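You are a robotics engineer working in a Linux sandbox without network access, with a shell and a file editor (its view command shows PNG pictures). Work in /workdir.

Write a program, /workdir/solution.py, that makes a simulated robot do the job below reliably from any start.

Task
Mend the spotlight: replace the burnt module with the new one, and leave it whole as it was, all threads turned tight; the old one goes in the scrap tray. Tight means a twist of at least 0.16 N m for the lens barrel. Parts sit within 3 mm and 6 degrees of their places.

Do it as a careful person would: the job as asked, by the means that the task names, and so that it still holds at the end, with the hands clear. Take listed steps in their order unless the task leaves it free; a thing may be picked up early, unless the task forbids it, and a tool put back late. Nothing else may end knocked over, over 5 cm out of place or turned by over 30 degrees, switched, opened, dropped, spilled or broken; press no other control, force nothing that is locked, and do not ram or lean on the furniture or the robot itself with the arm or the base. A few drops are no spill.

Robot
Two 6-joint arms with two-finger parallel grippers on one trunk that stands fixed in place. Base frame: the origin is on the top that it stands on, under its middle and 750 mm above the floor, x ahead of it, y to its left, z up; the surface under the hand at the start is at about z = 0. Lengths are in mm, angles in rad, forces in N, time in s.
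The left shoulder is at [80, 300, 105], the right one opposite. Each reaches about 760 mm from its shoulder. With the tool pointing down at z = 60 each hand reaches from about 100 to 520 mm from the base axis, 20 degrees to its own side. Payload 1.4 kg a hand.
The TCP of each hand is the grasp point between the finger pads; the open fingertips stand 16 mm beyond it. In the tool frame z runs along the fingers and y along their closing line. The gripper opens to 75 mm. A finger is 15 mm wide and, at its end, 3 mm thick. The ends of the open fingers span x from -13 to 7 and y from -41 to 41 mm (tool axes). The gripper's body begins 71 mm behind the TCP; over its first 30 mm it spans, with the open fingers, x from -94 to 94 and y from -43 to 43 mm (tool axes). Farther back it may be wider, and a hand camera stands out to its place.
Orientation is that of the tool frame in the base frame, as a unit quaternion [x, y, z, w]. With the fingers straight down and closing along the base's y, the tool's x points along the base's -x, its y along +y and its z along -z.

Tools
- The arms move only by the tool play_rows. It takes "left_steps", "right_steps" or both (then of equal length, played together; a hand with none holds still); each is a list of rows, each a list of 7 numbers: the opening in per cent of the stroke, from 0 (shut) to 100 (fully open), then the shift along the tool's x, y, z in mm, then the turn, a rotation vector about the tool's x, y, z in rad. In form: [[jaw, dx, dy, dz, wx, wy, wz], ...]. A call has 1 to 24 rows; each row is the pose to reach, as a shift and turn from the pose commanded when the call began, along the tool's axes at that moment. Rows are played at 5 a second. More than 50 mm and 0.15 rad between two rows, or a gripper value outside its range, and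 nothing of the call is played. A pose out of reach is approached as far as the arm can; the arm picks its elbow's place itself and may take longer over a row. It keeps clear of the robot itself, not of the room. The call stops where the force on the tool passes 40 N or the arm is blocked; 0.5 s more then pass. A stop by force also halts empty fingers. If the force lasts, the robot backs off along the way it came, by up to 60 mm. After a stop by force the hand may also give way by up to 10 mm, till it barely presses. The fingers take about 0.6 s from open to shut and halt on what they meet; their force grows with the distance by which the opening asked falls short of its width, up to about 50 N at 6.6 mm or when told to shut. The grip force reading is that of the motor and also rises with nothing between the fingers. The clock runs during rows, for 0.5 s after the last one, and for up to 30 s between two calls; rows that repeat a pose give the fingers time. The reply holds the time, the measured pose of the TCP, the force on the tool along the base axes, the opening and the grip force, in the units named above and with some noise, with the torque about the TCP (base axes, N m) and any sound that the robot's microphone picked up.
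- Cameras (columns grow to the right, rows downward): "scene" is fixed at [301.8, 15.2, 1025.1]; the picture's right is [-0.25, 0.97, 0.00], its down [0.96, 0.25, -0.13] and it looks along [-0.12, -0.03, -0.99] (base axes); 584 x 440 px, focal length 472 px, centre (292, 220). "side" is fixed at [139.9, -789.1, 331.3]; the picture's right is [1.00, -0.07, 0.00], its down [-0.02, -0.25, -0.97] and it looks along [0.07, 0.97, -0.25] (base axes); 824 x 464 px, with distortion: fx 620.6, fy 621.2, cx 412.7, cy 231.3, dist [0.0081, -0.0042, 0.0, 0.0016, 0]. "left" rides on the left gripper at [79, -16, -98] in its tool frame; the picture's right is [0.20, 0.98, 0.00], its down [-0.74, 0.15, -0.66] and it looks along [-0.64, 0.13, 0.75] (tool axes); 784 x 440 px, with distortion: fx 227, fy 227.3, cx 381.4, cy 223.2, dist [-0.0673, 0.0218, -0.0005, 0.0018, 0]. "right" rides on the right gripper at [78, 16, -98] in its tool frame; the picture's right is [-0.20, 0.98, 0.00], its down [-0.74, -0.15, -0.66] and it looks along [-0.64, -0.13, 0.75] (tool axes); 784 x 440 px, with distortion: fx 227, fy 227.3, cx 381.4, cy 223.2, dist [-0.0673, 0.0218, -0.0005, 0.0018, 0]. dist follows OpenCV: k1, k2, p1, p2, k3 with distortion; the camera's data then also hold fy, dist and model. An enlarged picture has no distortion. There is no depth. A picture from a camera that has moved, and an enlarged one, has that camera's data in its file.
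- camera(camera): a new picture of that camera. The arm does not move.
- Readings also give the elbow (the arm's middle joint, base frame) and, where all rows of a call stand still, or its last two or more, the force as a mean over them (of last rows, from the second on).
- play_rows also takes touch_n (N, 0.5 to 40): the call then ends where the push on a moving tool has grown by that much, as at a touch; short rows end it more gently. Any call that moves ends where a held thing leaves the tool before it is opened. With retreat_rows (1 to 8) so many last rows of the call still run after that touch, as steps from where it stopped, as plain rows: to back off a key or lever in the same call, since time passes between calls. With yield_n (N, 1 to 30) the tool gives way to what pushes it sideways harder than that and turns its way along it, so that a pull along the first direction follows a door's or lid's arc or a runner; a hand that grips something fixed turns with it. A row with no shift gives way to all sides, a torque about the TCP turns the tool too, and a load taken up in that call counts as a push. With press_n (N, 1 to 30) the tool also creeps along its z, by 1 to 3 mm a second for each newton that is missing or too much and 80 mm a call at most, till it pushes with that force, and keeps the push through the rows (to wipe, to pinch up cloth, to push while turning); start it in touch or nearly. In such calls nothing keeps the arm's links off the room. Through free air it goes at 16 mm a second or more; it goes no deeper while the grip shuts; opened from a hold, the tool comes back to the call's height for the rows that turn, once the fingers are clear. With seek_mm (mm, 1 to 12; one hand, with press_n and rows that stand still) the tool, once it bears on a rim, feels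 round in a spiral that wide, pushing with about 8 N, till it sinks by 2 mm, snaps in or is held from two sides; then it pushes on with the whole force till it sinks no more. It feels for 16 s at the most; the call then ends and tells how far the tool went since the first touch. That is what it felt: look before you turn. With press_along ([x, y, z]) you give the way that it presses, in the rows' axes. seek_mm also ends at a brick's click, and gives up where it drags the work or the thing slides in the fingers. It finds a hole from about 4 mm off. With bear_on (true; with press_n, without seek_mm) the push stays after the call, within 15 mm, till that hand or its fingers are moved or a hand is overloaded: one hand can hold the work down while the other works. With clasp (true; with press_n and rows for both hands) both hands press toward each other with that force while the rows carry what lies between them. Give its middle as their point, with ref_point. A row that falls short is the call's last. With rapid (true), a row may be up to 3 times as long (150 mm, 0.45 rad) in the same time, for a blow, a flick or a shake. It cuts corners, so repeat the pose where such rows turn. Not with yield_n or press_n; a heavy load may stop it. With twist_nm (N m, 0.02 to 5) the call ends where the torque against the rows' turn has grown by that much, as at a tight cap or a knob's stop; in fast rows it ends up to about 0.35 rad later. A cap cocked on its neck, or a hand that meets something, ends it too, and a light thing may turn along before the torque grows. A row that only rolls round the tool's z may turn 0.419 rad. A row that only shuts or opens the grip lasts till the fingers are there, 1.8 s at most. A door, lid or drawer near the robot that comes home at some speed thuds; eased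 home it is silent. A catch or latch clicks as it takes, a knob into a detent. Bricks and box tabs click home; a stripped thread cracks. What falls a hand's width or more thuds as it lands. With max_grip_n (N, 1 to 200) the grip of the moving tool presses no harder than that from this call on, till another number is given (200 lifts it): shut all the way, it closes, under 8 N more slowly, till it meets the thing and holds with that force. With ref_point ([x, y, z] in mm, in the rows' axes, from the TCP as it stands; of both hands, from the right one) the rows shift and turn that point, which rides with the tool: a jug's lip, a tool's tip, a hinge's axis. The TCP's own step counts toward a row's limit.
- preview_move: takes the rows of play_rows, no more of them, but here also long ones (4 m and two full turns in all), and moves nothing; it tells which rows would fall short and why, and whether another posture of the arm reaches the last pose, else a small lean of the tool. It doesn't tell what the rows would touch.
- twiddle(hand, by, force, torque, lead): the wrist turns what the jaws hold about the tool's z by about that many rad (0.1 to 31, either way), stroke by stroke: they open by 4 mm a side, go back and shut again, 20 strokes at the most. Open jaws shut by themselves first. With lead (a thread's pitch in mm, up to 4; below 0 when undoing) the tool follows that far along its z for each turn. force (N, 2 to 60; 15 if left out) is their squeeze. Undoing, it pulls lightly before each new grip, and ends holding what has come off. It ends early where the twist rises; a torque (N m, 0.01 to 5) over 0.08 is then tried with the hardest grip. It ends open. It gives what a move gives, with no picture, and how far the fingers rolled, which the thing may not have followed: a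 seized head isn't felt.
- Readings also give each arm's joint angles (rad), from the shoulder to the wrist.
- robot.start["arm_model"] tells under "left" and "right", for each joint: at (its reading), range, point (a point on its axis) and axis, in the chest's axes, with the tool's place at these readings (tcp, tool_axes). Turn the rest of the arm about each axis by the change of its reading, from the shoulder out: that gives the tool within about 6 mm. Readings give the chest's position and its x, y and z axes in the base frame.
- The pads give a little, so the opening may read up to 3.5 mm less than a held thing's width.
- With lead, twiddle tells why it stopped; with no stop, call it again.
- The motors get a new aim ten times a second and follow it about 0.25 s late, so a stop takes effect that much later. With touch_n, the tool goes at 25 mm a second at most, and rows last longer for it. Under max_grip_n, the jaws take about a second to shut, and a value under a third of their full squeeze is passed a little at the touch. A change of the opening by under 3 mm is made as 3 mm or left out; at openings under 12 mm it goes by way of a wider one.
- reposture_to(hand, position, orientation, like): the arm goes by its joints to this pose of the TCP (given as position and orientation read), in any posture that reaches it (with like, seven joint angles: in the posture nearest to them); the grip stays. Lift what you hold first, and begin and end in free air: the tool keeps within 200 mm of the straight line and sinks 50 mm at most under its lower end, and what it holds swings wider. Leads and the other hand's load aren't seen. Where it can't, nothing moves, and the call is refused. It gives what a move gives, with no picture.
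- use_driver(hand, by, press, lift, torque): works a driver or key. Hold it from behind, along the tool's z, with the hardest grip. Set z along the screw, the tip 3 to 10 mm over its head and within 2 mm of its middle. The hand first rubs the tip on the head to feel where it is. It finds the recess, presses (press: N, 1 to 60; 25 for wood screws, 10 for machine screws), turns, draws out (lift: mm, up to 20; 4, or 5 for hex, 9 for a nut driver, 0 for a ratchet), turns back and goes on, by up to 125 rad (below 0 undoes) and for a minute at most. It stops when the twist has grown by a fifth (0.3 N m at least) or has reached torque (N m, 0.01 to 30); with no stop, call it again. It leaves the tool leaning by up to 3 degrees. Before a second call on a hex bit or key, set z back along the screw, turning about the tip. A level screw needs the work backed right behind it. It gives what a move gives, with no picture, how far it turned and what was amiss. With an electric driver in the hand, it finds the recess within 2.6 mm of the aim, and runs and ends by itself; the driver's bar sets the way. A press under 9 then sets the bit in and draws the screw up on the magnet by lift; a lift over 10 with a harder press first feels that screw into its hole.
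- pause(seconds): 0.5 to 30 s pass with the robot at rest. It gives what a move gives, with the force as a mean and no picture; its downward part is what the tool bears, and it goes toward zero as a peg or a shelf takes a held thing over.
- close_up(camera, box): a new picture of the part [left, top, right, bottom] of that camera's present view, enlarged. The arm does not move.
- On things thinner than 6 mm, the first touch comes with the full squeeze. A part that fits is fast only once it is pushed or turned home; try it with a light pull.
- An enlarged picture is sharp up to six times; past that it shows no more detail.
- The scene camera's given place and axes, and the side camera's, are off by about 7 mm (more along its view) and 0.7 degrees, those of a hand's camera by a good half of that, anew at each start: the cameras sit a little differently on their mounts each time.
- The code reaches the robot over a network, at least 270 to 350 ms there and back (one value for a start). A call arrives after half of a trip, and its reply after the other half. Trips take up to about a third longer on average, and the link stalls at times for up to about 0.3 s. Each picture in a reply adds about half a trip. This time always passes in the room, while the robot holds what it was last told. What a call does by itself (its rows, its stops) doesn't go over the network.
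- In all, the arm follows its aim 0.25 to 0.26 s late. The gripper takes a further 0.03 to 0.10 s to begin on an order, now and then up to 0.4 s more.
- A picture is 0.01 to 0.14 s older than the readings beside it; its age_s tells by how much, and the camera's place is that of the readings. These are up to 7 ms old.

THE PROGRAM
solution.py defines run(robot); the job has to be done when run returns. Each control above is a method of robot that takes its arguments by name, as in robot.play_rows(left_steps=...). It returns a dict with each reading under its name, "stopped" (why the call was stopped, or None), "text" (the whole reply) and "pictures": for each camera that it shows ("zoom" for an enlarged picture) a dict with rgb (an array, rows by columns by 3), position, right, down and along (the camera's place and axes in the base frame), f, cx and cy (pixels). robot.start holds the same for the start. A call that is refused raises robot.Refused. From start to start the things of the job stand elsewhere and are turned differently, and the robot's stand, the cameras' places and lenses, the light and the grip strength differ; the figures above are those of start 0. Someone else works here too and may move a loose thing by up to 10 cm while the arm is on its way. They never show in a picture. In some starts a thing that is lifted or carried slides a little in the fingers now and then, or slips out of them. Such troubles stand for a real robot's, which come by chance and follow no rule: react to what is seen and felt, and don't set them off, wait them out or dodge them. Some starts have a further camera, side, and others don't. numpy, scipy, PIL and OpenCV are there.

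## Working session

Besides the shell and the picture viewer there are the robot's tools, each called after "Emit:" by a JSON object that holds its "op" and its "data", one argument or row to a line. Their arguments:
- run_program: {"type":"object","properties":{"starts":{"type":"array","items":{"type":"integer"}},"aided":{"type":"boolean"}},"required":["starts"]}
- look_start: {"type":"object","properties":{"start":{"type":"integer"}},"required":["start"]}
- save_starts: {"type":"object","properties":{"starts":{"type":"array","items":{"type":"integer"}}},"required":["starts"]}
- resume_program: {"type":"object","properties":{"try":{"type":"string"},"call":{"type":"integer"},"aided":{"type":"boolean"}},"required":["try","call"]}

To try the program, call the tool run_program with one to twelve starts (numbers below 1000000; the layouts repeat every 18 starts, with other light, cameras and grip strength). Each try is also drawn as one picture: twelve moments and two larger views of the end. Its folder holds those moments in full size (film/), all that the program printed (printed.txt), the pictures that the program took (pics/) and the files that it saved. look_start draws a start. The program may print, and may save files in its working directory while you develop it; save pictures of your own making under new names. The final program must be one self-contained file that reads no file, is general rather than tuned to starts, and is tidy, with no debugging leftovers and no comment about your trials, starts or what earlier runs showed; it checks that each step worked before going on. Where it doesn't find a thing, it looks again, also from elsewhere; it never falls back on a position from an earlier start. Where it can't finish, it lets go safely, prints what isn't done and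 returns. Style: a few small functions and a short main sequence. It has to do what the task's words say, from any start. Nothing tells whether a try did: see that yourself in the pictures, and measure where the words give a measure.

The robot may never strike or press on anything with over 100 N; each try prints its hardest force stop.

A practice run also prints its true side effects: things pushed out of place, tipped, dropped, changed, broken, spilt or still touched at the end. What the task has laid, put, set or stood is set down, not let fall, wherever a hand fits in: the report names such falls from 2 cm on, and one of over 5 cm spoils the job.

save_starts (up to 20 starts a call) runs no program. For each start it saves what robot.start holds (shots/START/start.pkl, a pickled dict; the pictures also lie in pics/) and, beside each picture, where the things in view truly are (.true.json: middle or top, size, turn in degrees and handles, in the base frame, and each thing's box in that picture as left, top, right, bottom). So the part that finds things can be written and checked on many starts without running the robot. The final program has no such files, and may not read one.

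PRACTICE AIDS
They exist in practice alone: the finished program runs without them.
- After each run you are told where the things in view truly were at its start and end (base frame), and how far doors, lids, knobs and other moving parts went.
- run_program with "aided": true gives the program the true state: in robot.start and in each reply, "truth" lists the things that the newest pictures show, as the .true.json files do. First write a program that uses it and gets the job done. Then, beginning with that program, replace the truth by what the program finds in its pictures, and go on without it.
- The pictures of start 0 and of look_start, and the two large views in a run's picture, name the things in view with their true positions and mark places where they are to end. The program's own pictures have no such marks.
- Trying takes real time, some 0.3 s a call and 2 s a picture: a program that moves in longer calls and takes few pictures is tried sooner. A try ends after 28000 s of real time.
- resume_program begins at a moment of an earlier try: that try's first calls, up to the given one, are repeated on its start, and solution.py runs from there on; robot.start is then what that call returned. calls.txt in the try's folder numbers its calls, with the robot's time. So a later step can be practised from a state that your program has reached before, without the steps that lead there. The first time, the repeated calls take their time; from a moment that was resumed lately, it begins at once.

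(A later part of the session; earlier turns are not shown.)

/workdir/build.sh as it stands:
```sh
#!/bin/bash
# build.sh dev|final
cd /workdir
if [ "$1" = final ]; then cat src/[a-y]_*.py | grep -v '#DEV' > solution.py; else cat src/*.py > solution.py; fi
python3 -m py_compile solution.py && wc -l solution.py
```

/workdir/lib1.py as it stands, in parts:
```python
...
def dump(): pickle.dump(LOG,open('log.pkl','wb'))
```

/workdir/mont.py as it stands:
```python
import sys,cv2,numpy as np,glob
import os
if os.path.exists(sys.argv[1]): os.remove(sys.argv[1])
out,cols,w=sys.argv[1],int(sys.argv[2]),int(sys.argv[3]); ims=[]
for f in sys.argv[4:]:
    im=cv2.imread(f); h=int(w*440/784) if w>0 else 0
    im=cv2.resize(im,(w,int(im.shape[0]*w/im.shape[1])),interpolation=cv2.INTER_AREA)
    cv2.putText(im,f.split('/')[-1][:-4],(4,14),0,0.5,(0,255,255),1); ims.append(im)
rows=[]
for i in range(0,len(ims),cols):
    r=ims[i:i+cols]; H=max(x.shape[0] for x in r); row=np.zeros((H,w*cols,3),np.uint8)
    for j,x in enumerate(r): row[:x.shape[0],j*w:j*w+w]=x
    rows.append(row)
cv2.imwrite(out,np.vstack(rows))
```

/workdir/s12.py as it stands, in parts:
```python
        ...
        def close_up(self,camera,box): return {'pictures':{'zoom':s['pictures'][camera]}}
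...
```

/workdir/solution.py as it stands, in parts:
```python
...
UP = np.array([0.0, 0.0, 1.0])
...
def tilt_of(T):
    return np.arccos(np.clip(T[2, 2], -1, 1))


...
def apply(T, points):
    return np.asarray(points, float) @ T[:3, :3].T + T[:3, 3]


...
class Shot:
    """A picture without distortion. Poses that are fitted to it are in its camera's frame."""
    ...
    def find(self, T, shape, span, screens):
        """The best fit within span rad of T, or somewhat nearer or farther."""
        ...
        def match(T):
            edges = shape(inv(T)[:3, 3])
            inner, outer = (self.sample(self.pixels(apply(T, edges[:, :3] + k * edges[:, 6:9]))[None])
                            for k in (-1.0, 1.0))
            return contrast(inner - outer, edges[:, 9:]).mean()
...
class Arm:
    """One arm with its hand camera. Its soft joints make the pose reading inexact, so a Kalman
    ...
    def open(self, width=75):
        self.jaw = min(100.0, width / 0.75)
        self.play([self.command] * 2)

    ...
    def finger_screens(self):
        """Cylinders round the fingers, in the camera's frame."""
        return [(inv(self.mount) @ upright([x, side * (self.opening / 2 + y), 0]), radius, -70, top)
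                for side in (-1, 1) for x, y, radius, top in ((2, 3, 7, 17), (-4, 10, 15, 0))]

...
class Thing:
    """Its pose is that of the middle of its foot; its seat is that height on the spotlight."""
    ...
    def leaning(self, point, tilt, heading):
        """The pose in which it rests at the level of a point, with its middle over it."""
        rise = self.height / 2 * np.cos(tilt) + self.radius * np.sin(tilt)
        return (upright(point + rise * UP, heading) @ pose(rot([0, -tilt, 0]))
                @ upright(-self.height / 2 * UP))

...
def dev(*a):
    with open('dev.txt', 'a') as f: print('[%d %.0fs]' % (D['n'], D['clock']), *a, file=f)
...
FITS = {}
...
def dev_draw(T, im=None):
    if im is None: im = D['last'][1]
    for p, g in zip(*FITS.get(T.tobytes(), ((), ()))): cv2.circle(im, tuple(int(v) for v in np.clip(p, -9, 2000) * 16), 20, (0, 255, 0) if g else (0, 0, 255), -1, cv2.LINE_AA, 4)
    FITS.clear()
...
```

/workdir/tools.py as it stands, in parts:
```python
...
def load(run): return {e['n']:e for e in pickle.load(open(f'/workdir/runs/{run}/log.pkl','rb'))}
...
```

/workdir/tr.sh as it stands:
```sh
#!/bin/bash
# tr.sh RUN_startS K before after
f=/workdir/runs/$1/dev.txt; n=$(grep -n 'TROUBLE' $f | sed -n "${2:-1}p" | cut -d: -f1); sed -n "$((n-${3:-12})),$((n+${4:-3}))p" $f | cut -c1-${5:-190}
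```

View /workdir/v/a.png

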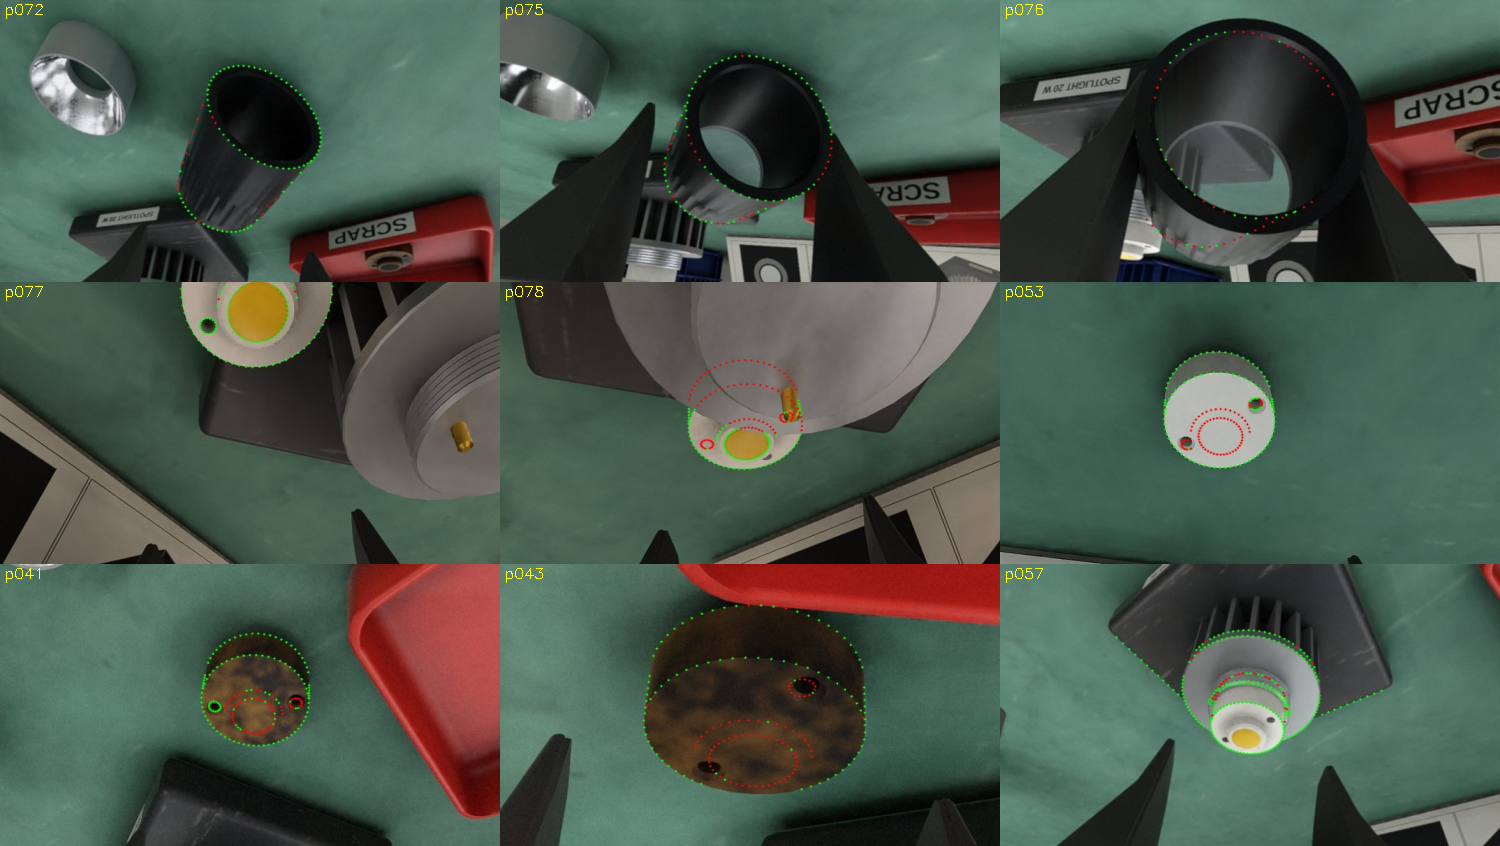

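```bash
cd /workdir && cat > t_lie.py <<'E'
import pickle, sys, time, glob, re
exec(open('solution.py').read().split('_run = run')[0])
out=[]
for d in sorted(glob.glob('runs/04[4-8]_start*'))+['runs/039_start173']:
    try: L={e['n']:e for e in pickle.load(open(d+'/log.pkl','rb'))}
    except Exception: continue
    for l in open(d+'/dev.txt'):
        m=re.match(r'\[(\d+) \d+s\] see (lens barrel|reflector cup) ([\d.]+)',l)
        if not m: continue
        e=L.get(int(m.group(1))); t=e and e['truth'].get(m.group(2))
        if not t or not 80<t['tilt']<100: continue
        c=np.array(t['centre']); w=e['where']
        if c[2]>33 or norm(c[:2]-w[:2,3])>45 or w[2,3]<80: continue
        out.append(dict(e=e,name=m.group(2),run=d[5:],share=float(m.group(3)),c=c,yaw=t['yaw']))
print(len(out)); pickle.dump(out,open('lying.pkl','wb'))
for o in out: print(o['run'],o['e']['n'],o['name'],o['share'],o['c'],o['yaw'],o['e']['where'][:3,3].round())
E
python3 t_lie.py; nproc
```

```text
114
044_start176 31 lens barrel 0.76 [361.  59.  27.] -39.0 [348.  50.  83.]
044_start176 32 lens barrel 0.78 [361.  59.  27.] -39.0 [358.  64. 100.]
044_start176 34 lens barrel 0.42 [361.  59.  27.] -39.0 [378.  76. 125.]
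044_start176 35 lens barrel 0.78 [361.  59.  27.] -39.0 [357.  64.  86.]
044_start176 36 lens barrel 0.73 [361.  59.  27.] -39.0 [378.  88. 118.]
044_start176 116 lens barrel 0.78 [ 299. -226.   27.] -178.0 [ 298. -237.   86.]
044_start176 117 lens barrel 0.8 [ 299. -226.   27.] -178.0 [ 297. -206.  120.]
044_start177 31 lens barrel 0.72 [ 408. -287.   27.] 0.0 [ 387. -273.   84.]
044_start177 32 lens barrel 0.78 [ 408. -287.   27.] 0.0 [ 378. -282.   98.]
044_start177 78 lens barrel 0.23 [ 408. -287.   27.] 0.0 [ 379. -282.   99.]
044_start177 79 lens barrel 0.78 [ 408. -287.   27.] 0.0 [ 379. -283.   98.]
044_start177 82 lens barrel 0.2 [ 408. -287.   27.] 0.0 [ 376. -277.   99.]
044_start177 83 lens barrel 0.63 [ 408. -287.   27.] 0.0 [ 379. -282.  100.]
044_start177 91 lens barrel 0.78 [ 408. -287.   27.] 0.0 [ 376. -284.   98.]
044_start177 94 lens barrel 0.0 [ 408. -287.   27.] 0.0 [ 379. -281.   97.]
044_start177 95 lens barrel 0.81 [ 408. -287.   27.] 0.0 [ 378. -281.   99.]
044_start177 98 lens barrel 0.23 [ 408. -287.   27.] 0.0 [ 378. -280.   97.]
044_start178 35 lens barrel 0.8 [205. -56.  27.] -66.0 [202. -59.  85.]
044_start179 32 lens barrel 0.77 [431. 155.  27.] -17.0 [421. 177.  82.]
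044_start180 31 lens barrel 0.82 [160. 135.  27.] -56.0 [154. 139.  87.]
044_start180 80 lens barrel 0.2 [160. 135.  27.] -56.0 [170. 136.  95.]
044_start180 81 lens barrel 0.63 [160. 135.  27.] -56.0 [169. 134.  96.]
044_start180 84 lens barrel 0.2 [160. 135.  27.] -56.0 [170. 137.  97.]
044_start180 85 lens barrel 0.38 [160. 135.  27.] -56.0 [168. 135.  95.]
044_start180 95 lens barrel 0.44 [160. 135.  27.] -56.0 [168. 135.  96.]
044_start180 105 lens barrel 0.68 [160. 135.  27.] -56.0 [169. 134.  96.]
044_start180 108 lens barrel 0.24 [160. 135.  27.] -56.0 [171. 136.  97.]
044_start180 109 lens barrel 0.54 [160. 135.  27.] -56.0 [166. 133.  98.]
044_start181 30 lens barrel 0.77 [ 312. -311.   27.] -170.0 [ 305. -304.   87.]
044_start181 31 lens barrel 0.66 [ 312. -311.   27.] -170.0 [ 306. -312.   95.]
044_start181 32 lens barrel 0.66 [ 312. -311.   27.] -170.0 [ 317. -335.  121.]
044_start182 30 lens barrel 0.75 [204. -91.  27.] 44.0 [ 206. -101.   85.]
044_start182 31 lens barrel 0.79 [204. -91.  27.] 44.0 [207. -95.  95.]
044_start182 33 lens barrel 0.78 [204. -91.  27.] 44.0 [214. -97. 128.]
044_start183 30 lens barrel 0.72 [ 335. -224.   27.] -165.0 [ 322. -222.   83.]
044_start183 31 lens barrel 0.75 [ 335. -224.   27.] -165.0 [ 318. -226.   98.]
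044_start183 32 lens barrel 0.62 [ 335. -224.   27.] -165.0 [ 348. -242.  129.]
044_start183 33 lens barrel 0.78 [ 335. -224.   27.] -165.0 [ 319. -227.   98.]
044_start183 34 lens barrel 0.67 [ 335. -224.   27.] -165.0 [ 348. -242.  129.]
044_start183 47 lens barrel 0.11 [ 300. -249.   27.] -67.0 [ 307. -243.   88.]
044_start183 48 lens barrel 0.24 [ 300. -249.   27.] -67.0 [ 307. -243.   88.]
044_start183 49 lens barrel 0.74 [ 300. -249.   27.] -67.0 [ 284. -249.   95.]
044_start183 50 lens barrel 0.7 [ 300. -249.   27.] -67.0 [ 328. -232.  128.]
044_start183 115 lens barrel 0.78 [ 340. -221.   27.] 14.0 [ 322. -225.   80.]
044_start183 118 lens barrel 0.23 [ 340. -221.   27.] 14.0 [ 323. -224.   98.]
044_start183 119 lens barrel 0.72 [ 340. -221.   27.] 14.0 [ 323. -227.   98.]
044_start183 120 lens barrel 0.78 [ 340. -221.   27.] 14.0 [ 353. -238.  130.]
045_start176 31 lens barrel 0.94 [355.  59.  27.] -39.0 [343.  52.  81.]
045_start176 32 lens barrel 0.89 [355.  59.  27.] -39.0 [348.  54.  96.]
045_start176 34 lens barrel 0.81 [355.  59.  27.] -39.0 [350.  51.  96.]
045_start176 120 lens barrel 0.91 [ 295. -220.   27.] 6.0 [ 298. -232.   87.]
045_start176 121 lens barrel 0.82 [ 295. -220.   27.] 6.0 [ 295. -228.   93.]
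045_start177 31 lens barrel 0.86 [ 416. -282.   27.] -1.0 [ 394. -269.   87.]
045_start177 32 lens barrel 0.47 [ 416. -282.   27.] -1.0 [ 387. -277.   98.]
045_start177 35 lens barrel 0.94 [ 416. -282.   27.] -1.0 [ 395. -279.   99.]
045_start177 36 lens barrel 0.67 [ 416. -282.   27.] -1.0 [ 399. -280.   93.]
045_start178 33 lens barrel 0.86 [211. -56.  27.] -66.0 [204. -59.  88.]
045_start178 34 lens barrel 0.68 [211. -56.  27.] -66.0 [210. -51.  99.]
045_start178 36 lens barrel 0.81 [211. -56.  27.] -66.0 [208. -31.  90.]
045_start178 103 lens barrel 0.85 [208. -55.  27.] 118.0 [204. -60.  84.]
045_start178 104 lens barrel 0.76 [208. -55.  27.] 118.0 [206. -51.  92.]
045_start179 31 lens barrel 0.86 [431. 156.  27.] -18.0 [419. 178.  81.]
045_start179 34 lens barrel 0.89 [431. 156.  27.] -18.0 [423. 181.  98.]
045_start179 35 lens barrel 0.79 [431. 156.  27.] -18.0 [428. 182.  93.]
045_start179 115 lens barrel 0.89 [420. 155.  27.] -15.0 [419. 175.  82.]
045_start179 116 lens barrel 0.8 [420. 155.  27.] -15.0 [414. 179.  85.]
045_start180 31 lens barrel 0.79 [162. 134.  27.] -57.0 [152. 141.  87.]
045_start180 71 lens barrel 0.25 [162. 134.  27.] -57.0 [169. 133.  94.]
045_start180 72 lens barrel 0.69 [162. 134.  27.] -57.0 [169. 132.  94.]
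045_start180 75 lens barrel 0.28 [162. 134.  27.] -57.0 [171. 132.  95.]
045_start180 76 lens barrel 0.58 [162. 134.  27.] -57.0 [170. 131.  95.]
045_start180 87 lens barrel 0.69 [162. 134.  27.] -57.0 [168. 132.  96.]
045_start180 88 lens barrel 0.78 [162. 134.  27.] -57.0 [151. 119.  96.]
045_start180 121 lens barrel 0.81 [396. 332.  27.] 9.0 [397. 343.  87.]
045_start181 30 lens barrel 0.82 [ 313. -312.   27.] -169.0 [ 306. -304.   86.]
045_start181 31 lens barrel 0.69 [ 313. -312.   27.] -169.0 [ 307. -313.   95.]
045_start181 32 lens barrel 0.82 [ 313. -312.   27.] -169.0 [ 315. -306.   91.]
045_start181 126 lens barrel 0.75 [341. 245.  27.] -7.0 [342. 240.  91.]
045_start181 159 lens barrel 0.94 [305. 367.  27.] -177.0 [301. 351.  80.]
045_start181 160 lens barrel 0.83 [305. 367.  27.] -177.0 [306. 358.  91.]
045_start182 30 lens barrel 0.92 [205. -90.  27.] 44.0 [ 207. -102.   86.]
045_start182 31 lens barrel 0.9 [205. -90.  27.] 44.0 [208. -98.  95.]
045_start182 33 lens barrel 0.79 [205. -90.  27.] 44.0 [196. -73. 100.]
045_start183 30 lens barrel 0.82 [ 335. -233.   27.] -168.0 [ 317. -233.   83.]
045_start183 31 lens barrel 0.82 [ 335. -233.   27.] -168.0 [ 320. -239.   97.]
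045_start183 32 lens barrel 0.77 [ 335. -233.   27.] -168.0 [ 338. -224.  100.]
048_start101 21 lens barrel 0.76 [132. 151.  27.] -146.0 [121. 151.  95.]
048_start101 61 lens barrel 0.28 [132. 151.  27.] -146.0 [121. 152.  94.]
048_start101 62 lens barrel 0.58 [132. 151.  27.] -146.0 [121. 152.  95.]
048_start101 71 lens barrel 0.66 [132. 151.  27.] -146.0 [120. 150.  94.]
048_start101 72 lens barrel 0.75 [132. 151.  27.] -146.0 [131. 139.  97.]
048_start104 114 lens barrel 0.92 [354.  46.  27.] -34.0 [343.  36.  80.]
048_start104 115 lens barrel 0.79 [354.  46.  27.] -34.0 [343.  38.  91.]
048_start105 31 reflector cup 0.96 [322. -70.  20.] -163.0 [321. -66.  90.]
048_start105 33 reflector cup 0.75 [322. -70.  20.] -163.0 [323. -56.  93.]
048_start105 105 lens barrel 0.85 [ 373. -277.   27.] 110.0 [ 370. -266.  100.]
048_start105 106 lens barrel 0.83 [ 373. -277.   27.] 110.0 [ 369. -281.   95.]
048_start106 39 lens barrel 0.43 [ 214. -104.   27.] 56.0 [217. -95.  98.]
048_start106 48 lens barrel 0.76 [ 214. -104.   27.] 56.0 [217. -97. 100.]
048_start106 49 lens barrel 0.81 [ 214. -104.   27.] 56.0 [213. -77.  85.]
048_start107 95 lens barrel 0.79 [427. 157.  27.] 160.0 [425. 154.  87.]
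048_start108 24 lens barrel 0.78 [347. 190.  27.] -23.0 [333. 198.  98.]
048_start108 25 lens barrel 0.81 [347. 190.  27.] -23.0 [335. 198.  90.]
048_start108 82 reflector cup 0.8 [354. 143.  20.] -173.0 [345. 152.  88.]
048_start108 83 reflector cup 0.84 [354. 143.  20.] -173.0 [357. 139.  92.]
048_start109 105 lens barrel 0.73 [280. -95.  27.] 93.0 [277. -87.  97.]
048_start109 110 lens barrel 0.23 [280. -95.  27.] 93.0 [ 296. -105.  101.]
048_start109 119 lens barrel 0.48 [280. -95.  27.] 93.0 [ 301. -108.   99.]
048_start109 128 lens barrel 0.43 [280. -95.  27.] 93.0 [ 292. -107.   96.]
048_start109 137 lens barrel 0.47 [280. -95.  27.] 93.0 [ 291. -104.   98.]
048_start111 21 lens barrel 0.83 [ 374. -103.   27.] -74.0 [ 369. -102.   99.]
048_start111 22 lens barrel 0.73 [ 374. -103.   27.] -74.0 [378. -87. 100.]
048_start111 103 lens barrel 0.83 [298. -53.  27.] 123.0 [288. -53.  99.]
048_start111 104 lens barrel 0.76 [298. -53.  27.] 123.0 [298. -31. 102.]
2
```

```bash
cd /workdir && cat > t_lie2.py <<'E'
import pickle, sys, time
exec(open('solution.py').read().split('_run = run')[0])
S=pickle.load(open('lying.pkl','rb'))
hard={('048_start109',119),('048_start109',128),('048_start106',39),('048_start101',62),('044_start180',85),('044_start180',95),('044_start176',34),('045_start177',32),('045_start180',76),('044_start183',47),('044_start177',83),('045_start181',31)}
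barrel=Thing("lens barrel", barrel_shape, 27, 58.1, 62, 38, 25, (61, 64, 63))
class A: pass
ims=[]
for o in S:
    if (o['run'],o['e']['n']) not in hard: continue
    e=o['e']; shot=Shot(e['pic']); cam=e['where']@e['mount']; a=A(); a.mount=e['mount']; a.opening=e['opening']; sc=Arm.finger_screens(a)
    p=np.r_[e['where'][:2,3],0]; res=[]
    for h in np.arange(-5.5,6)*np.pi/12:
        T,s=shot.find(inv(cam)@barrel.leaning(p,np.pi/2,h),barrel.plain_shape,0.2,sc)
        res.append((s,T,FITS[T.tobytes()])); 
    s,T,F=max(res,key=itemgetter(0)); P=cam@T; FITS[T.tobytes()]=F
    print(o['run'],e['n'],o['share'],' '.join('%.2f'%r[0] for r in res),(apply(P,29*UP)-o['c']).round(),round(np.degrees(tilt_of(P))))
    im=shot.rgb[:,:,::-1].copy(); dev_draw(T,im); cv2.imwrite('v/l%02d.jpg'%len(ims),im); ims.append('v/l%02d.jpg'%len(ims))
E
python3 t_lie2.py; python3 mont.py v/a.png 3 520 v/l0*.jpg v/l1*.jpg
```

```text
044_start176 34 0.42 0.22 0.22 0.44 0.40 0.26 0.34 0.29 0.30 0.38 0.42 0.29 0.21 [ 30.  53. -39.] 83
044_start177 83 0.63 0.93 0.22 0.22 0.32 0.37 0.33 0.42 0.34 0.30 0.28 0.24 0.93 [-0.  1. -3.] 90
044_start180 85 0.38 0.30 0.32 0.33 0.31 0.27 0.25 0.30 0.40 0.78 0.42 0.30 0.43 [ -5. -12.   4.] 89
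044_start180 95 0.44 0.29 0.32 0.30 0.28 0.31 0.24 0.30 0.38 0.78 0.38 0.31 0.28 [ -5. -12.   4.] 89
044_start183 47 0.11 0.28 0.27 0.22 0.22 0.20 0.20 0.28 0.72 0.57 0.24 0.19 0.25 [ 4.  2. -2.] 93
045_start177 32 0.47 0.94 0.28 0.30 0.24 0.38 0.33 0.35 0.35 0.37 0.28 0.35 0.94 [-0.  1. -3.] 90
045_start180 76 0.58 0.30 0.30 0.32 0.31 0.40 0.25 0.24 0.41 0.81 0.31 0.30 0.35 [ -5. -12.   4.] 90
045_start181 31 0.69 0.78 0.40 0.28 0.30 0.35 0.35 0.39 0.26 0.27 0.30 0.34 0.37 [ 2.  3. -1.] 89
048_start101 62 0.58 0.30 0.62 0.84 0.30 0.35 0.25 0.31 0.32 0.32 0.27 0.40 0.28 [  2. -14.   7.] 93
048_start106 39 0.43 0.35 0.31 0.42 0.82 0.49 0.39 0.31 0.34 0.32 0.46 0.31 0.38 [ 0. 26. -5.] 85
048_start109 119 0.48 0.30 0.44 0.35 0.29 0.35 0.37 0.43 0.33 0.38 0.33 0.38 0.36 [53. 11. 20.] 83
048_start109 128 0.43 0.36 0.39 0.27 0.29 0.31 0.41 0.34 0.30 0.22 0.27 0.33 0.47 [-11.  18. -31.] 90
```

View /workdir/v/a.png

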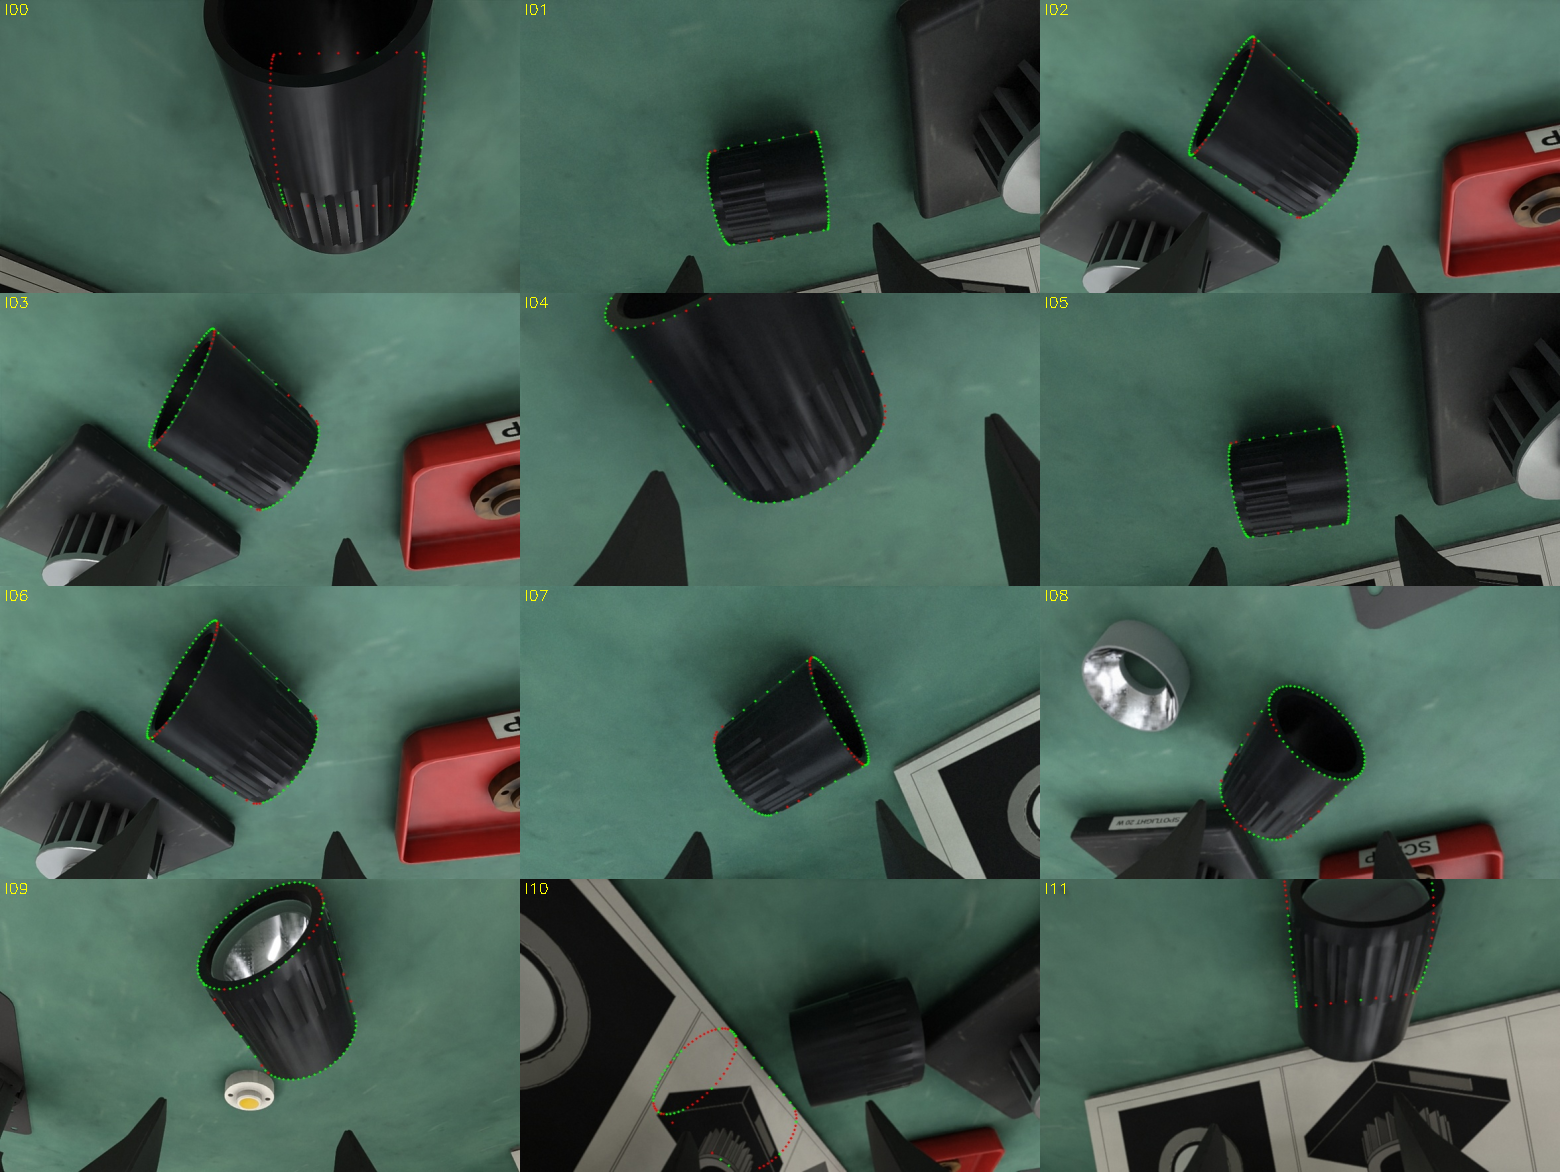

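```bash
cd /workdir && ./tr.sh 048_start106 2 16 2 260; grep -n "TROUBLE" runs/036_start143/dev.txt runs/039_start168/dev.txt; ./tr.sh 039_start168 2 7 1 260;  ./tr.sh 036_start143 2 7 1 260
```

```text
[32 257s] fix 0.97 [ 0.3  0.2 -0.5] [-0.  -0.1  0.2]
[32 257s] see lens barrel 0.97 [ 0.  -0.1 -0. ] [-0.1 -0.   0. ] at [ 0.1 -0.5 67.5] [-0.3 -0.1  0.1] TRUE [359.0, 42.0] yaw -54.0 tilt 0 z 68.0
[32 260s]    play l 11  p [370.4  52.1 110.7] lag [ 0.6  0.8 -2.1] [-0.3  0.3 -0.2] F [0.1, 0.0, -0.6] Mz 0.02 open 75.1
[33 260s] fix 0.98 [-0.4  0.7  0.5] [ 0.   0.1 -0.1]
[33 260s] see lens barrel 0.97 [0.  0.1 0.4] [ 0.1 -0.   0.7] at [ 0.1 -0.4 67.9] [-0.2 -0.2  0.7] TRUE [359.0, 42.0] yaw -54.0 tilt 0 z 68.0
[33 263s]    play l 6  p [367.4  55.  102. ] lag [ 1.2 -0.1  1.5] [-0.8 -0.5 -0.2] F [0.3, -0.8, 0.7] Mz 0.02 open 75.1
[33 264s]    play l 3  p [367.7  54.6 101.8] lag [ 1.2 -0.2  4.7] [-0.8 -0.7 -0.1] F [1.8, 0.1, -0.5] Mz 0.01 open 75.1
[33 266s]    play l 3  p [368.4  54.3 104.4] lag [ 0.5 -0.1  5.1] [-0.6 -0.5 -0.2] F [0.6, -1.3, 0.2] Mz 0.05 open 75.1
[33 267s]    play l 2  p [367.8  54.6 104.4] lag [ 0.7 -0.4  6.1] [-0.5 -0.6 -0.1] F [-0.2, -0.7, -0.7] Mz -0.01 open 75.1
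[33 268s]    play l 2  p [368.1  54.  105.7] lag [ 0.3 -0.1  5.9] [-0.3 -0.5  0. ] F [-1.2, -0.1, -1.2] Mz -0.01 open 75.1
[33 270s]    play l 2  p [368.2  54.  105.6] lag [ 0.  -0.1  3. ] [-0.2 -0.3  0. ] F [0.2, -0.2, 0.6] Mz 0.01 open 75.1
[33 272s]    play l 2 {'max_grip_n': 25} p [367.8  54.2 105.7] lag [ 0.4 -0.3  2.9] [-0.2 -0.5 -0.1] F [0.2, -0.1, -0.5] Mz -0.01 open 53.2
[33 276s]    play l 15  p [391.1  55.3 107.6] lag [-25.4  -3.1  -1.1] [ 0.1  5.5 -1.1] F [5.1, 1.5, -0.8] Mz -0.03 open 45.6
[34 276s] fix 0.94 [ 3.9 -1.4  0.7] [ 0.2  0.4 -3.1]
[34 276s] see lens barrel 0.91 [0.1 0.2 0.2] [ 0.4 -0.1 -0. ] at [ 0.2 -0.1 68.1] [ 0.2 -0.3  0.7] TRUE [358.0, 44.0] yaw -48.0 tilt 0 z 68.0
[34 280s]    play l 2  p [374.3  50.8 116.4] lag [-4.9 -0.1 -1.1] [0.1 1.4 0.1] F [0.7, -0.5, 0.3] Mz 0.0 open 1.4 stopped in row 2 (left hand): the held thing left the tool; the commanded pose is now the measured one
[34 280s] TROUBLE the part slipped from the left hand
[34 283s]    play l 2  p [374.6  50.7 116.3] lag [-0.3  0.1  0.1] [ 0.2 -0.1 -0.2] F [0.1, -0.2, -0.3] Mz 0.0 open 15.9
[34 289s]    play l 24  p [301.7 394.  150.3] lag [-0.   0.9  1.1] [-0.7  0.1 -0.4] F [-1.3, -0.1, 0.0] Mz 0.04 open 15.9
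runs/036_start143/dev.txt:97:[19 172s] TROUBLE the part slipped from the left hand
runs/036_start143/dev.txt:135:[27 231s] TROUBLE the part slipped from the left hand
runs/036_start143/dev.txt:383:[84 552s] TROUBLE the part slipped from the left hand
runs/039_start168/dev.txt:103:[20 176s] TROUBLE the part slipped from the right hand
runs/039_start168/dev.txt:144:[29 235s] TROUBLE the part slipped from the right hand
[28 224s]    play r 3  p [260.2 -93.5 105. ] lag [ 0.1 -0.6  0.2] [ 0.4 -0.6 -0.3] F [0.6, 1.6, 0.0] Mz 0.03 open 75.0
[28 225s]    play r 2  p [260.2 -93.5 105. ] lag [ 0.1 -0.3  0.1] [ 0.2 -0.3 -0.1] F [1.2, 0.2, 0.5] Mz 0.02 open 75.0
[28 228s]    play r 2 {'max_grip_n': 25} p [260.  -94.6 104.4] lag [0.3 0.8 0.7] [ 0.4 -0.4 -0.1] F [-0.1, 0.5, 1.2] Mz -0.03 open 53.5
[28 232s]    play r 18  p [251.4 -71.2 111.6] lag [ 11.5 -25.   -5.2] [-6.3 -2.5 -1.5] F [-5.4, 7.1, 1.6] Mz -0.07 open 36.6
[29 232s] fix 0.84 [ 6.8 12.   1.7] [ 1.7 -0.7 -6.9]
[29 232s] see lens barrel 0.91 [ 0.3 -0.2 -0.4] [ 0.9 -0.3  0. ] at [ 0.5 -0.2 67.7] [ 1.  -0.3 -0.1] TRUE [259.0, -85.0] yaw -59.0 tilt 0 z 68.0
[29 235s]    play r 2  p [255.2 -47.  120. ] lag [ 14.8 -36.9  -3. ] [-9.5 -3.5 -2.9] F [0.8, 0.2, -0.1] Mz 0.03 open 0.0 stopped in row 1 (right hand): the held thing left the tool; the commanded pose is now the measured one
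[29 235s] TROUBLE the part slipped from the right hand
[29 238s]    play r 2  p [257.3 -49.2 119.2] lag [-2.1  2.1  0.8] [0.6 0.6 0.4] F [2.0, 0.7, 0.7] Mz -0.01 open 16.0
[26 220s]    play l 12  p [289.4  98.7 109.3] lag [-0.9 -1.1 -3.7] [-0.1  1.  -0.4] F [0.1, -0.8, 0.7] Mz 0.01 open 74.9
[27 220s] fix 0.97 [ 0.6 -0.   0.2] [ 0.1  0.  -0. ]
[27 220s] see lens barrel 0.99 [-0.   0.1  0.5] [ 0.1 -0.   1.1] at [ 0.  -0.5 67.9] [-0.3 -0.1  0.8] TRUE [286.0, 85.0] yaw -18.0 tilt 0 z 68.0
[27 222s]    play l 4  p [288.4  97.9 105.6] lag [-1.  -0.7 -3.4] [-0.1  0.6  0.3] F [1.0, 0.0, 0.4] Mz -0.03 open 74.9
[27 223s]    play l 2  p [288.5  98.  105.6] lag [-0.6 -0.5 -1.7] [-0.1  0.3  0.1] F [0.3, 0.1, -0.1] Mz 0.0 open 74.9
[27 225s]    play l 2 {'max_grip_n': 25} p [287.7  98.1 105.2] lag [ 0.2 -0.6 -1.3] [-0.1  0.1  0.2] F [-0.1, -1.1, 1.4] Mz 0.03 open 53.2
[27 231s]    play l 18  p [327.5 107.4 118.5] lag [-41.9 -11.8 -12.8] [-2.2 10.4 -3.4] F [-0.4, 0.4, -0.4] Mz 0.0 open 0.0 stopped in row 18 (left hand): the held thing left the tool; the commanded pose is now the measured one
[27 231s] TROUBLE the part slipped from the left hand
[27 234s]    play l 2  p [324.2 107.8 117.7] lag [ 3.3 -0.4  0.9] [-0.  -0.9  0.1] F [-0.7, 0.1, -0.2] Mz 0.05 open 16.1
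```

```bash
cd /workdir && grep -n "" runs/048_start106/calls.txt | awk '$2>205 && $2<282' | cut -c1-60 | tr '\n' ';'; echo; grep -A22 "TROUBLE" runs/039_start168/dev.txt | tail -3 | cut -c1-200; sed -n '145,200p' runs/039_start168/dev.txt | grep -E "see|max_grip| 1[0-9]  p" | cut -c1-220
```

```text
95:95 206.7 s play_rows;96:96 208.0 s play_rows;97:97 209.9 s pause;98:98 211.4 s play_rows;99:99 217.2 s play_rows;100:100 219.3 s play_rows;101:101 219.6 s close_up;102:102 221.7 s play_rows;103:103 227.5 s play_rows;104:104 228.5 s play_rows;105:105 228.9 s close_up;106:106 229.5 s close_up;107:107 235.5 s play_rows;108:108 236.8 s play_rows;109:109 237.1 s close_up;110:110 243.8 s play_rows;111:111 244.1 s close_up;112:112 247.5 s play_rows;113:113 247.9 s close_up;114:114 249.3 s play_rows;115:115 254.0 s play_rows;116:116 254.3 s close_up;117:117 254.9 s close_up;118:118 256.7 s play_rows;119:119 257.1 s close_up;120:120 260.3 s play_rows;121:121 260.6 s close_up;122:122 262.8 s play_rows;123:123 264.3 s play_rows;124:124 265.8 s play_rows;125:125 267.1 s play_rows;126:126 268.5 s play_rows;127:127 269.7 s play_rows;128:128 272.1 s play_rows;129:129 276.5 s play_rows;130:130 276.9 s close_up;131:131 279.9 s play_rows;132:132 281.7 s pause;
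[34 265s] see lens barrel 1.00 [-0.2 -0.  -0.1] [ 0.   0.1 -0. ] at [ 0.1 -0.  67.8] [ 0.1 -0.  -0.1] TRUE [259.0, -85.0] yaw -100.0 tilt 0 z 68.0
[34 269s]    play r 12  p [ 255.1 -102.4  109.2] lag [-2.3  6.8  1. ] [2.4 0.6 0.4] F [1.3, 0.9, 0.5] Mz 0.01 open 75.0
[35 269s] fix 0.98 [-1.1 -0.1 -0.1] [-0.1 -0.   0.3]
[30 256s]    play r 12  p [ 256.3 -110.4  153.6] lag [0.2 6.  1.4] [2.  0.7 0.9] F [-0.8, -0.5, -0.1] Mz -0.01 open 16.0
[33 263s] see lens barrel 1.00 [ 0.3 -0.   5.9] [ 0.  -0.1 -0.1] at [ 0.3 -0.  67.9] [ 0.  -0.1 -0.1] TRUE [259.0, -85.0] yaw -100.0 tilt 0 z 68.0
[34 265s] see lens barrel 1.00 [-0.2 -0.  -0.1] [ 0.   0.1 -0. ] at [ 0.1 -0.  67.8] [ 0.1 -0.  -0.1] TRUE [259.0, -85.0] yaw -100.0 tilt 0 z 68.0
[34 269s]    play r 12  p [ 255.1 -102.4  109.2] lag [-2.3  6.8  1. ] [2.4 0.6 0.4] F [1.3, 0.9, 0.5] Mz 0.01 open 75.0
[35 269s] see lens barrel 0.92 [ 0.2 -0.  -0. ] [ 0.  -0.1  0.2] at [ 0.2 -0.1 67.8] [ 0.1 -0.1  0.1] TRUE [259.0, -85.0] yaw -100.0 tilt 0 z 68.0
[35 274s]    play r 2 {'max_grip_n': 25} p [ 253.7 -102.1  104.9] lag [-1.7  3.9  1. ] [1.1 0.4 0.3] F [1.0, 1.2, -1.0] Mz 0.01 open 53.9
[35 279s]    play r 18  p [ 256.5 -106.8  105.3] lag [0.  2.1 1.1] [0.7 0.8 0.4] F [-0.7, 0.8, -2.1] Mz 0.03 open 53.9
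[36 279s] see lens barrel 0.93 [-0.2 -0.1  0.4] [ 0.1 -0.4 -0. ] at [ 0.  -0.1 68.2] [ 0.1 -0.5  0.1] TRUE [259.0, -86.0] yaw 9.0 tilt 1 z 68.0
[37 280s] see lens barrel 0.93 [-2.2 -2.6  6.8] [-0.6  0.5  0.7] at [-2.2 -2.7 75. ] [-0.5  0.   0.8] TRUE [257.0, -88.0] yaw 9.0 tilt 1 z 75.0
[37 284s]    play r 10  p [ 253.5 -111.6  185.9] lag [0.8 4.5 2.7] [1.5 0.1 0.1] F [-0.4, -1.5, -2.1] Mz 0.01 open 53.9
[38 284s] see lens barrel 0.91 [-0.   0.1 -0. ] [ 0.  0. -0.] at [ -2.2  -7.7 148.3] [-1.7 -0.2  0.5] TRUE [258.0, -92.0] yaw 9.0 tilt 2 z 148.0
[39 290s] see lens barrel 0.98 [-0.1 -0.   0.1] [-0.  0. -0.]  TRUE [398.0, -258.0] yaw -85.0 tilt 2 z 53.0
[40 295s] see lens barrel 0.93 [-0.  0.  0.] [ 0.  -0.  -0.1]  TRUE [399.0, -260.0] yaw -85.0 tilt 1 z 0.0
[41 299s] see lens barrel 0.93 [-0.1 -0.4  0.4] [-0.1 -0.7 -0. ]  TRUE [398.0, -260.0] yaw -85.0 tilt 0 z 0.0
[41 303s]    play r 16  p [ 258.6 -469.3  160.6] lag [ 0.4  1.7 -0.6] [ 0.8  0.  -0.6] F [-1.1, -0.1, -0.3] Mz 0.02 open 70.0
[43 311s] see reflector cup 0.99 [-0.5 -1.   0.3] [ 0.2 -0.3  0. ] at [-0.5 -1.  85.3] [ 0.2 -0.3  0. ] TRUE [259.0, -86.0] yaw -77.0 tilt 0 z 85.0
```

```bash
cd /workdir && ./build.sh dev >/dev/null && cat >> solution.py <<'E'

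def run(robot):
    def show(tag, r):
        t = [x for x in r.get('truth') or [] if x['name'] in ('lens barrel', 'spotlight body')]
        print(tag, r['left_position'], r['left_force'], r['left_moment'], r['left_opening'], r['stopped'], [(x['centre'], x['yaw'], x['tilt']) for x in t], [l for l in r['text'].split('\n') if 'sound' in l or 'heard' in l])
    look = lambda: robot.close_up(camera='left', box=[100, 0, 700, 440])
    show('start', look())
    up = np.array([np.sin(0.35), 0, -np.cos(0.35)])
    R = Rotation.from_quat(robot.start['left_orientation']).as_matrix(); up = R.T @ UP
    show('pull', robot.play_rows(left_steps=[[0, *(up * k), 0, 0, 0] for k in (3, 6, 9, 12, 12)])); show('look', look())
    show('pull', robot.play_rows(left_steps=[[0, *(up * k), 0, 0, 0] for k in (3, 6, 9, 12, 12)])); show('look', look())
    show('back', robot.play_rows(left_steps=[[0, *(up * -k), 0, 0, 0] for k in (6, 12, 18, 24, 24)])); show('look', look())
    for _ in range(5):
        show('turn', robot.play_rows(left_steps=[[0, 0, 0, 0, *(up * k)] for k in (0.03, 0.06, 0.06)])); show('look', look())
E
```

```text
(no output)
```

Emit:
{"op": "resume_program", "data": {
  "try": "048_start106",
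  "call": 128,
  "aided": true
}}

```text
start 106: the program crashed; ended at 273 s after 1 calls; force stops 0; side effects: ps barrel is still touched; picture: runs/049_start106/film.png
truly, at the start (base frame, mm): spotlight body middle [359.0, 42.0, 41.0], turned -136.0 degrees; new module middle [250.0, -205.0, 9.0], turned -159.0 degrees; reflector cup middle [359.0, 42.0, 96.0], turned -136.0 degrees; lens barrel middle [359.0, 42.0, 91.0], turned -136.0 degrees; burnt module middle [359.0, 42.0, 83.0], turned -136.0 degrees; scrap top [305.0, 290.0, 4.0], turned -87.0 degrees; scrap tray middle [305.0, 290.0, 14.0], turned -87.0 degrees; blue tote middle [675.0, -400.0, 50.0], turned -91.0 degrees; leaflet middle [669.0, 31.0, 133.0], turned -100.0 degrees
truly, at the end (base frame, mm): spotlight body middle [359.0, 42.0, 41.0], turned -136.0 degrees; new module middle [250.0, -205.0, 9.0], turned -159.0 degrees; reflector cup middle [358.0, 41.0, 96.0], turned -129.0 degrees; lens barrel middle [359.0, 42.0, 97.0], turned -54.0 degrees; scrap top [305.0, 290.0, 4.0], turned -87.0 degrees; scrap tray middle [305.0, 290.0, 14.0], turned -87.0 degrees; leaflet middle [669.0, 31.0, 133.0], turned -100.0 degrees; blue tote middle [675.0, -400.0, 50.0], turned -91.0 degrees
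Traceback (most recent call last):
  File "solution.py", line 1406, in run
    show('start', look())
    ~~~~^^^^^^^^^^^^^^^^^
  File "solution.py", line 1404, in show
    print(tag, r['left_position'], r['left_force'], r['left_moment'], r['left_opening'], r['stopped'], [(x['centre'], x['yaw'], x['tilt']) for x in t], [l for l in r['text'].split('\n') if 'sound' in l or 'heard' in l])
               ~^^^^^^^^^^^^^^^^^
KeyError: 'left_position'
```

```bash
cd /workdir && sed -i "s/print(tag, r\['left_position'\], r\['left_force'\], r\['left_moment'\], r\['left_opening'\], r\['stopped'\],/print(tag, *[r.get(k) for k in ('left_position', 'left_force', 'left_moment', 'left_opening', 'stopped')],/" solution.py && tail -12 solution.py | head -4 | cut -c1-200
```

```text
    def show(tag, r):
        t = [x for x in r.get('truth') or [] if x['name'] in ('lens barrel', 'spotlight body')]
        print(tag, *[r.get(k) for k in ('left_position', 'left_force', 'left_moment', 'left_opening', 'stopped')], [(x['centre'], x['yaw'], x['tilt']) for x in t], [l for l in r['text'].split('\n') if
    look = lambda: robot.close_up(camera='left', box=[100, 0, 700, 440])
```

Emit:
{"op": "resume_program", "data": {
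  "try": "048_start106",
  "call": 128,
  "aided": true
}}

```text
start 106: the program ran to its end; ended at 290 s after 17 calls; force stops 0; side effects: ps barrel is still touched; picture: runs/050_start106/film.png
truly, at the start (base frame, mm): spotlight body middle [359.0, 42.0, 41.0], turned -136.0 degrees; new module middle [250.0, -205.0, 9.0], turned -159.0 degrees; reflector cup middle [359.0, 42.0, 96.0], turned -136.0 degrees; lens barrel middle [359.0, 42.0, 91.0], turned -136.0 degrees; burnt module middle [359.0, 42.0, 83.0], turned -136.0 degrees; scrap top [305.0, 290.0, 4.0], turned -87.0 degrees; scrap tray middle [305.0, 290.0, 14.0], turned -87.0 degrees; blue tote middle [675.0, -400.0, 50.0], turned -91.0 degrees; leaflet middle [669.0, 31.0, 133.0], turned -100.0 degrees
truly, at the end (base frame, mm): spotlight body middle [359.0, 42.0, 41.0], turned -136.0 degrees; new module middle [250.0, -205.0, 9.0], turned -159.0 degrees; reflector cup middle [358.0, 41.0, 96.0], turned -129.0 degrees; lens barrel middle [359.0, 42.0, 97.0], turned -52.0 degrees; scrap tray middle [305.0, 290.0, 14.0], turned -87.0 degrees; leaflet middle [669.0, 31.0, 133.0], turned -100.0 degrees; blue tote middle [675.0, -400.0, 50.0], turned -91.0 degrees
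start None None None None None [([359.0, 42.0, 41.0], -136.0, 0), ([359.0, 42.0, 97.0], -54.0, 0)] []
pull [356.7, 60.9, 110.2] [-0.6, 0.2, -1.2] [0.02, 0.0, -0.02] 53.2 None [([359.0, 42.0, 41.0], -136.0, 0), ([358.0, 43.0, 105.0], -54.0, 0)] []
look None None None None None [([359.0, 42.0, 41.0], -136.0, 0), ([358.0, 43.0, 105.0], -54.0, 0)] []
pull [355.5, 61.4, 121.1] [0.6, 0.2, -1.7] [0.02, -0.03, -0.01] 53.2 None [([359.0, 42.0, 41.0], -136.0, 0), ([357.0, 43.0, 116.0], -54.0, 0)] []
look None None None None None [([359.0, 42.0, 41.0], -136.0, 0), ([357.0, 43.0, 116.0], -54.0, 0)] []
back [357.1, 60.2, 102.1] [0.6, -1.8, -0.9] [0.02, -0.12, 0.0] 53.2 None [([359.0, 42.0, 41.0], -136.0, 0), ([359.0, 42.0, 97.0], -54.0, 0)] []
look None None None None None [([359.0, 42.0, 41.0], -136.0, 0), ([359.0, 42.0, 97.0], -54.0, 0)] []
turn [357.3, 60.3, 102.0] [0.0, -1.0, -0.2] [0.08, -0.46, -0.04] 53.2 None [([359.0, 42.0, 41.0], -136.0, 0), ([359.0, 42.0, 97.0], -52.0, 0)] []
look None None None None None [([359.0, 42.0, 41.0], -136.0, 0), ([359.0, 42.0, 97.0], -52.0, 0)] []
turn [356.7, 59.4, 101.8] [3.7, -0.3, 0.6] [-0.02, 0.18, -0.65] 53.2 None [([359.0, 42.0, 41.0], -136.0, 0), ([359.0, 42.0, 97.0], -52.0, 0)] []
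look None None None None None [([359.0, 42.0, 41.0], -136.0, 0), ([359.0, 42.0, 97.0], -52.0, 0)] []
turn [357.7, 59.2, 101.4] [1.8, 0.4, 1.1] [-0.04, 0.03, -0.56] 53.7 None [([359.0, 42.0, 41.0], -136.0, 0), ([359.0, 42.0, 97.0], -52.0, 0)] []
look None None None None None [([359.0, 42.0, 41.0], -136.0, 0), ([359.0, 42.0, 97.0], -52.0, 0)] []
turn [358.4, 57.5, 101.1] [2.0, -0.6, 0.3] [0.05, -0.02, -0.48] 53.7 None [([359.0, 42.0, 41.0], -136.0, 0), ([359.0, 42.0, 97.0], -52.0, 0)] []
look None None None None None [([359.0, 42.0, 41.0], -136.0, 0), ([359.0, 42.0, 97.0], -52.0, 0)] []
turn [359.1, 56.0, 100.9] [0.9, -1.1, 0.2] [-0.03, -0.05, -0.36] 54.0 None [([359.0, 42.0, 41.0], -136.0, 0), ([359.0, 42.0, 97.0], -52.0, 0)] []
look None None None None None [([359.0, 42.0, 41.0], -136.0, 0), ([359.0, 42.0, 97.0], -52.0, 0)] []
```

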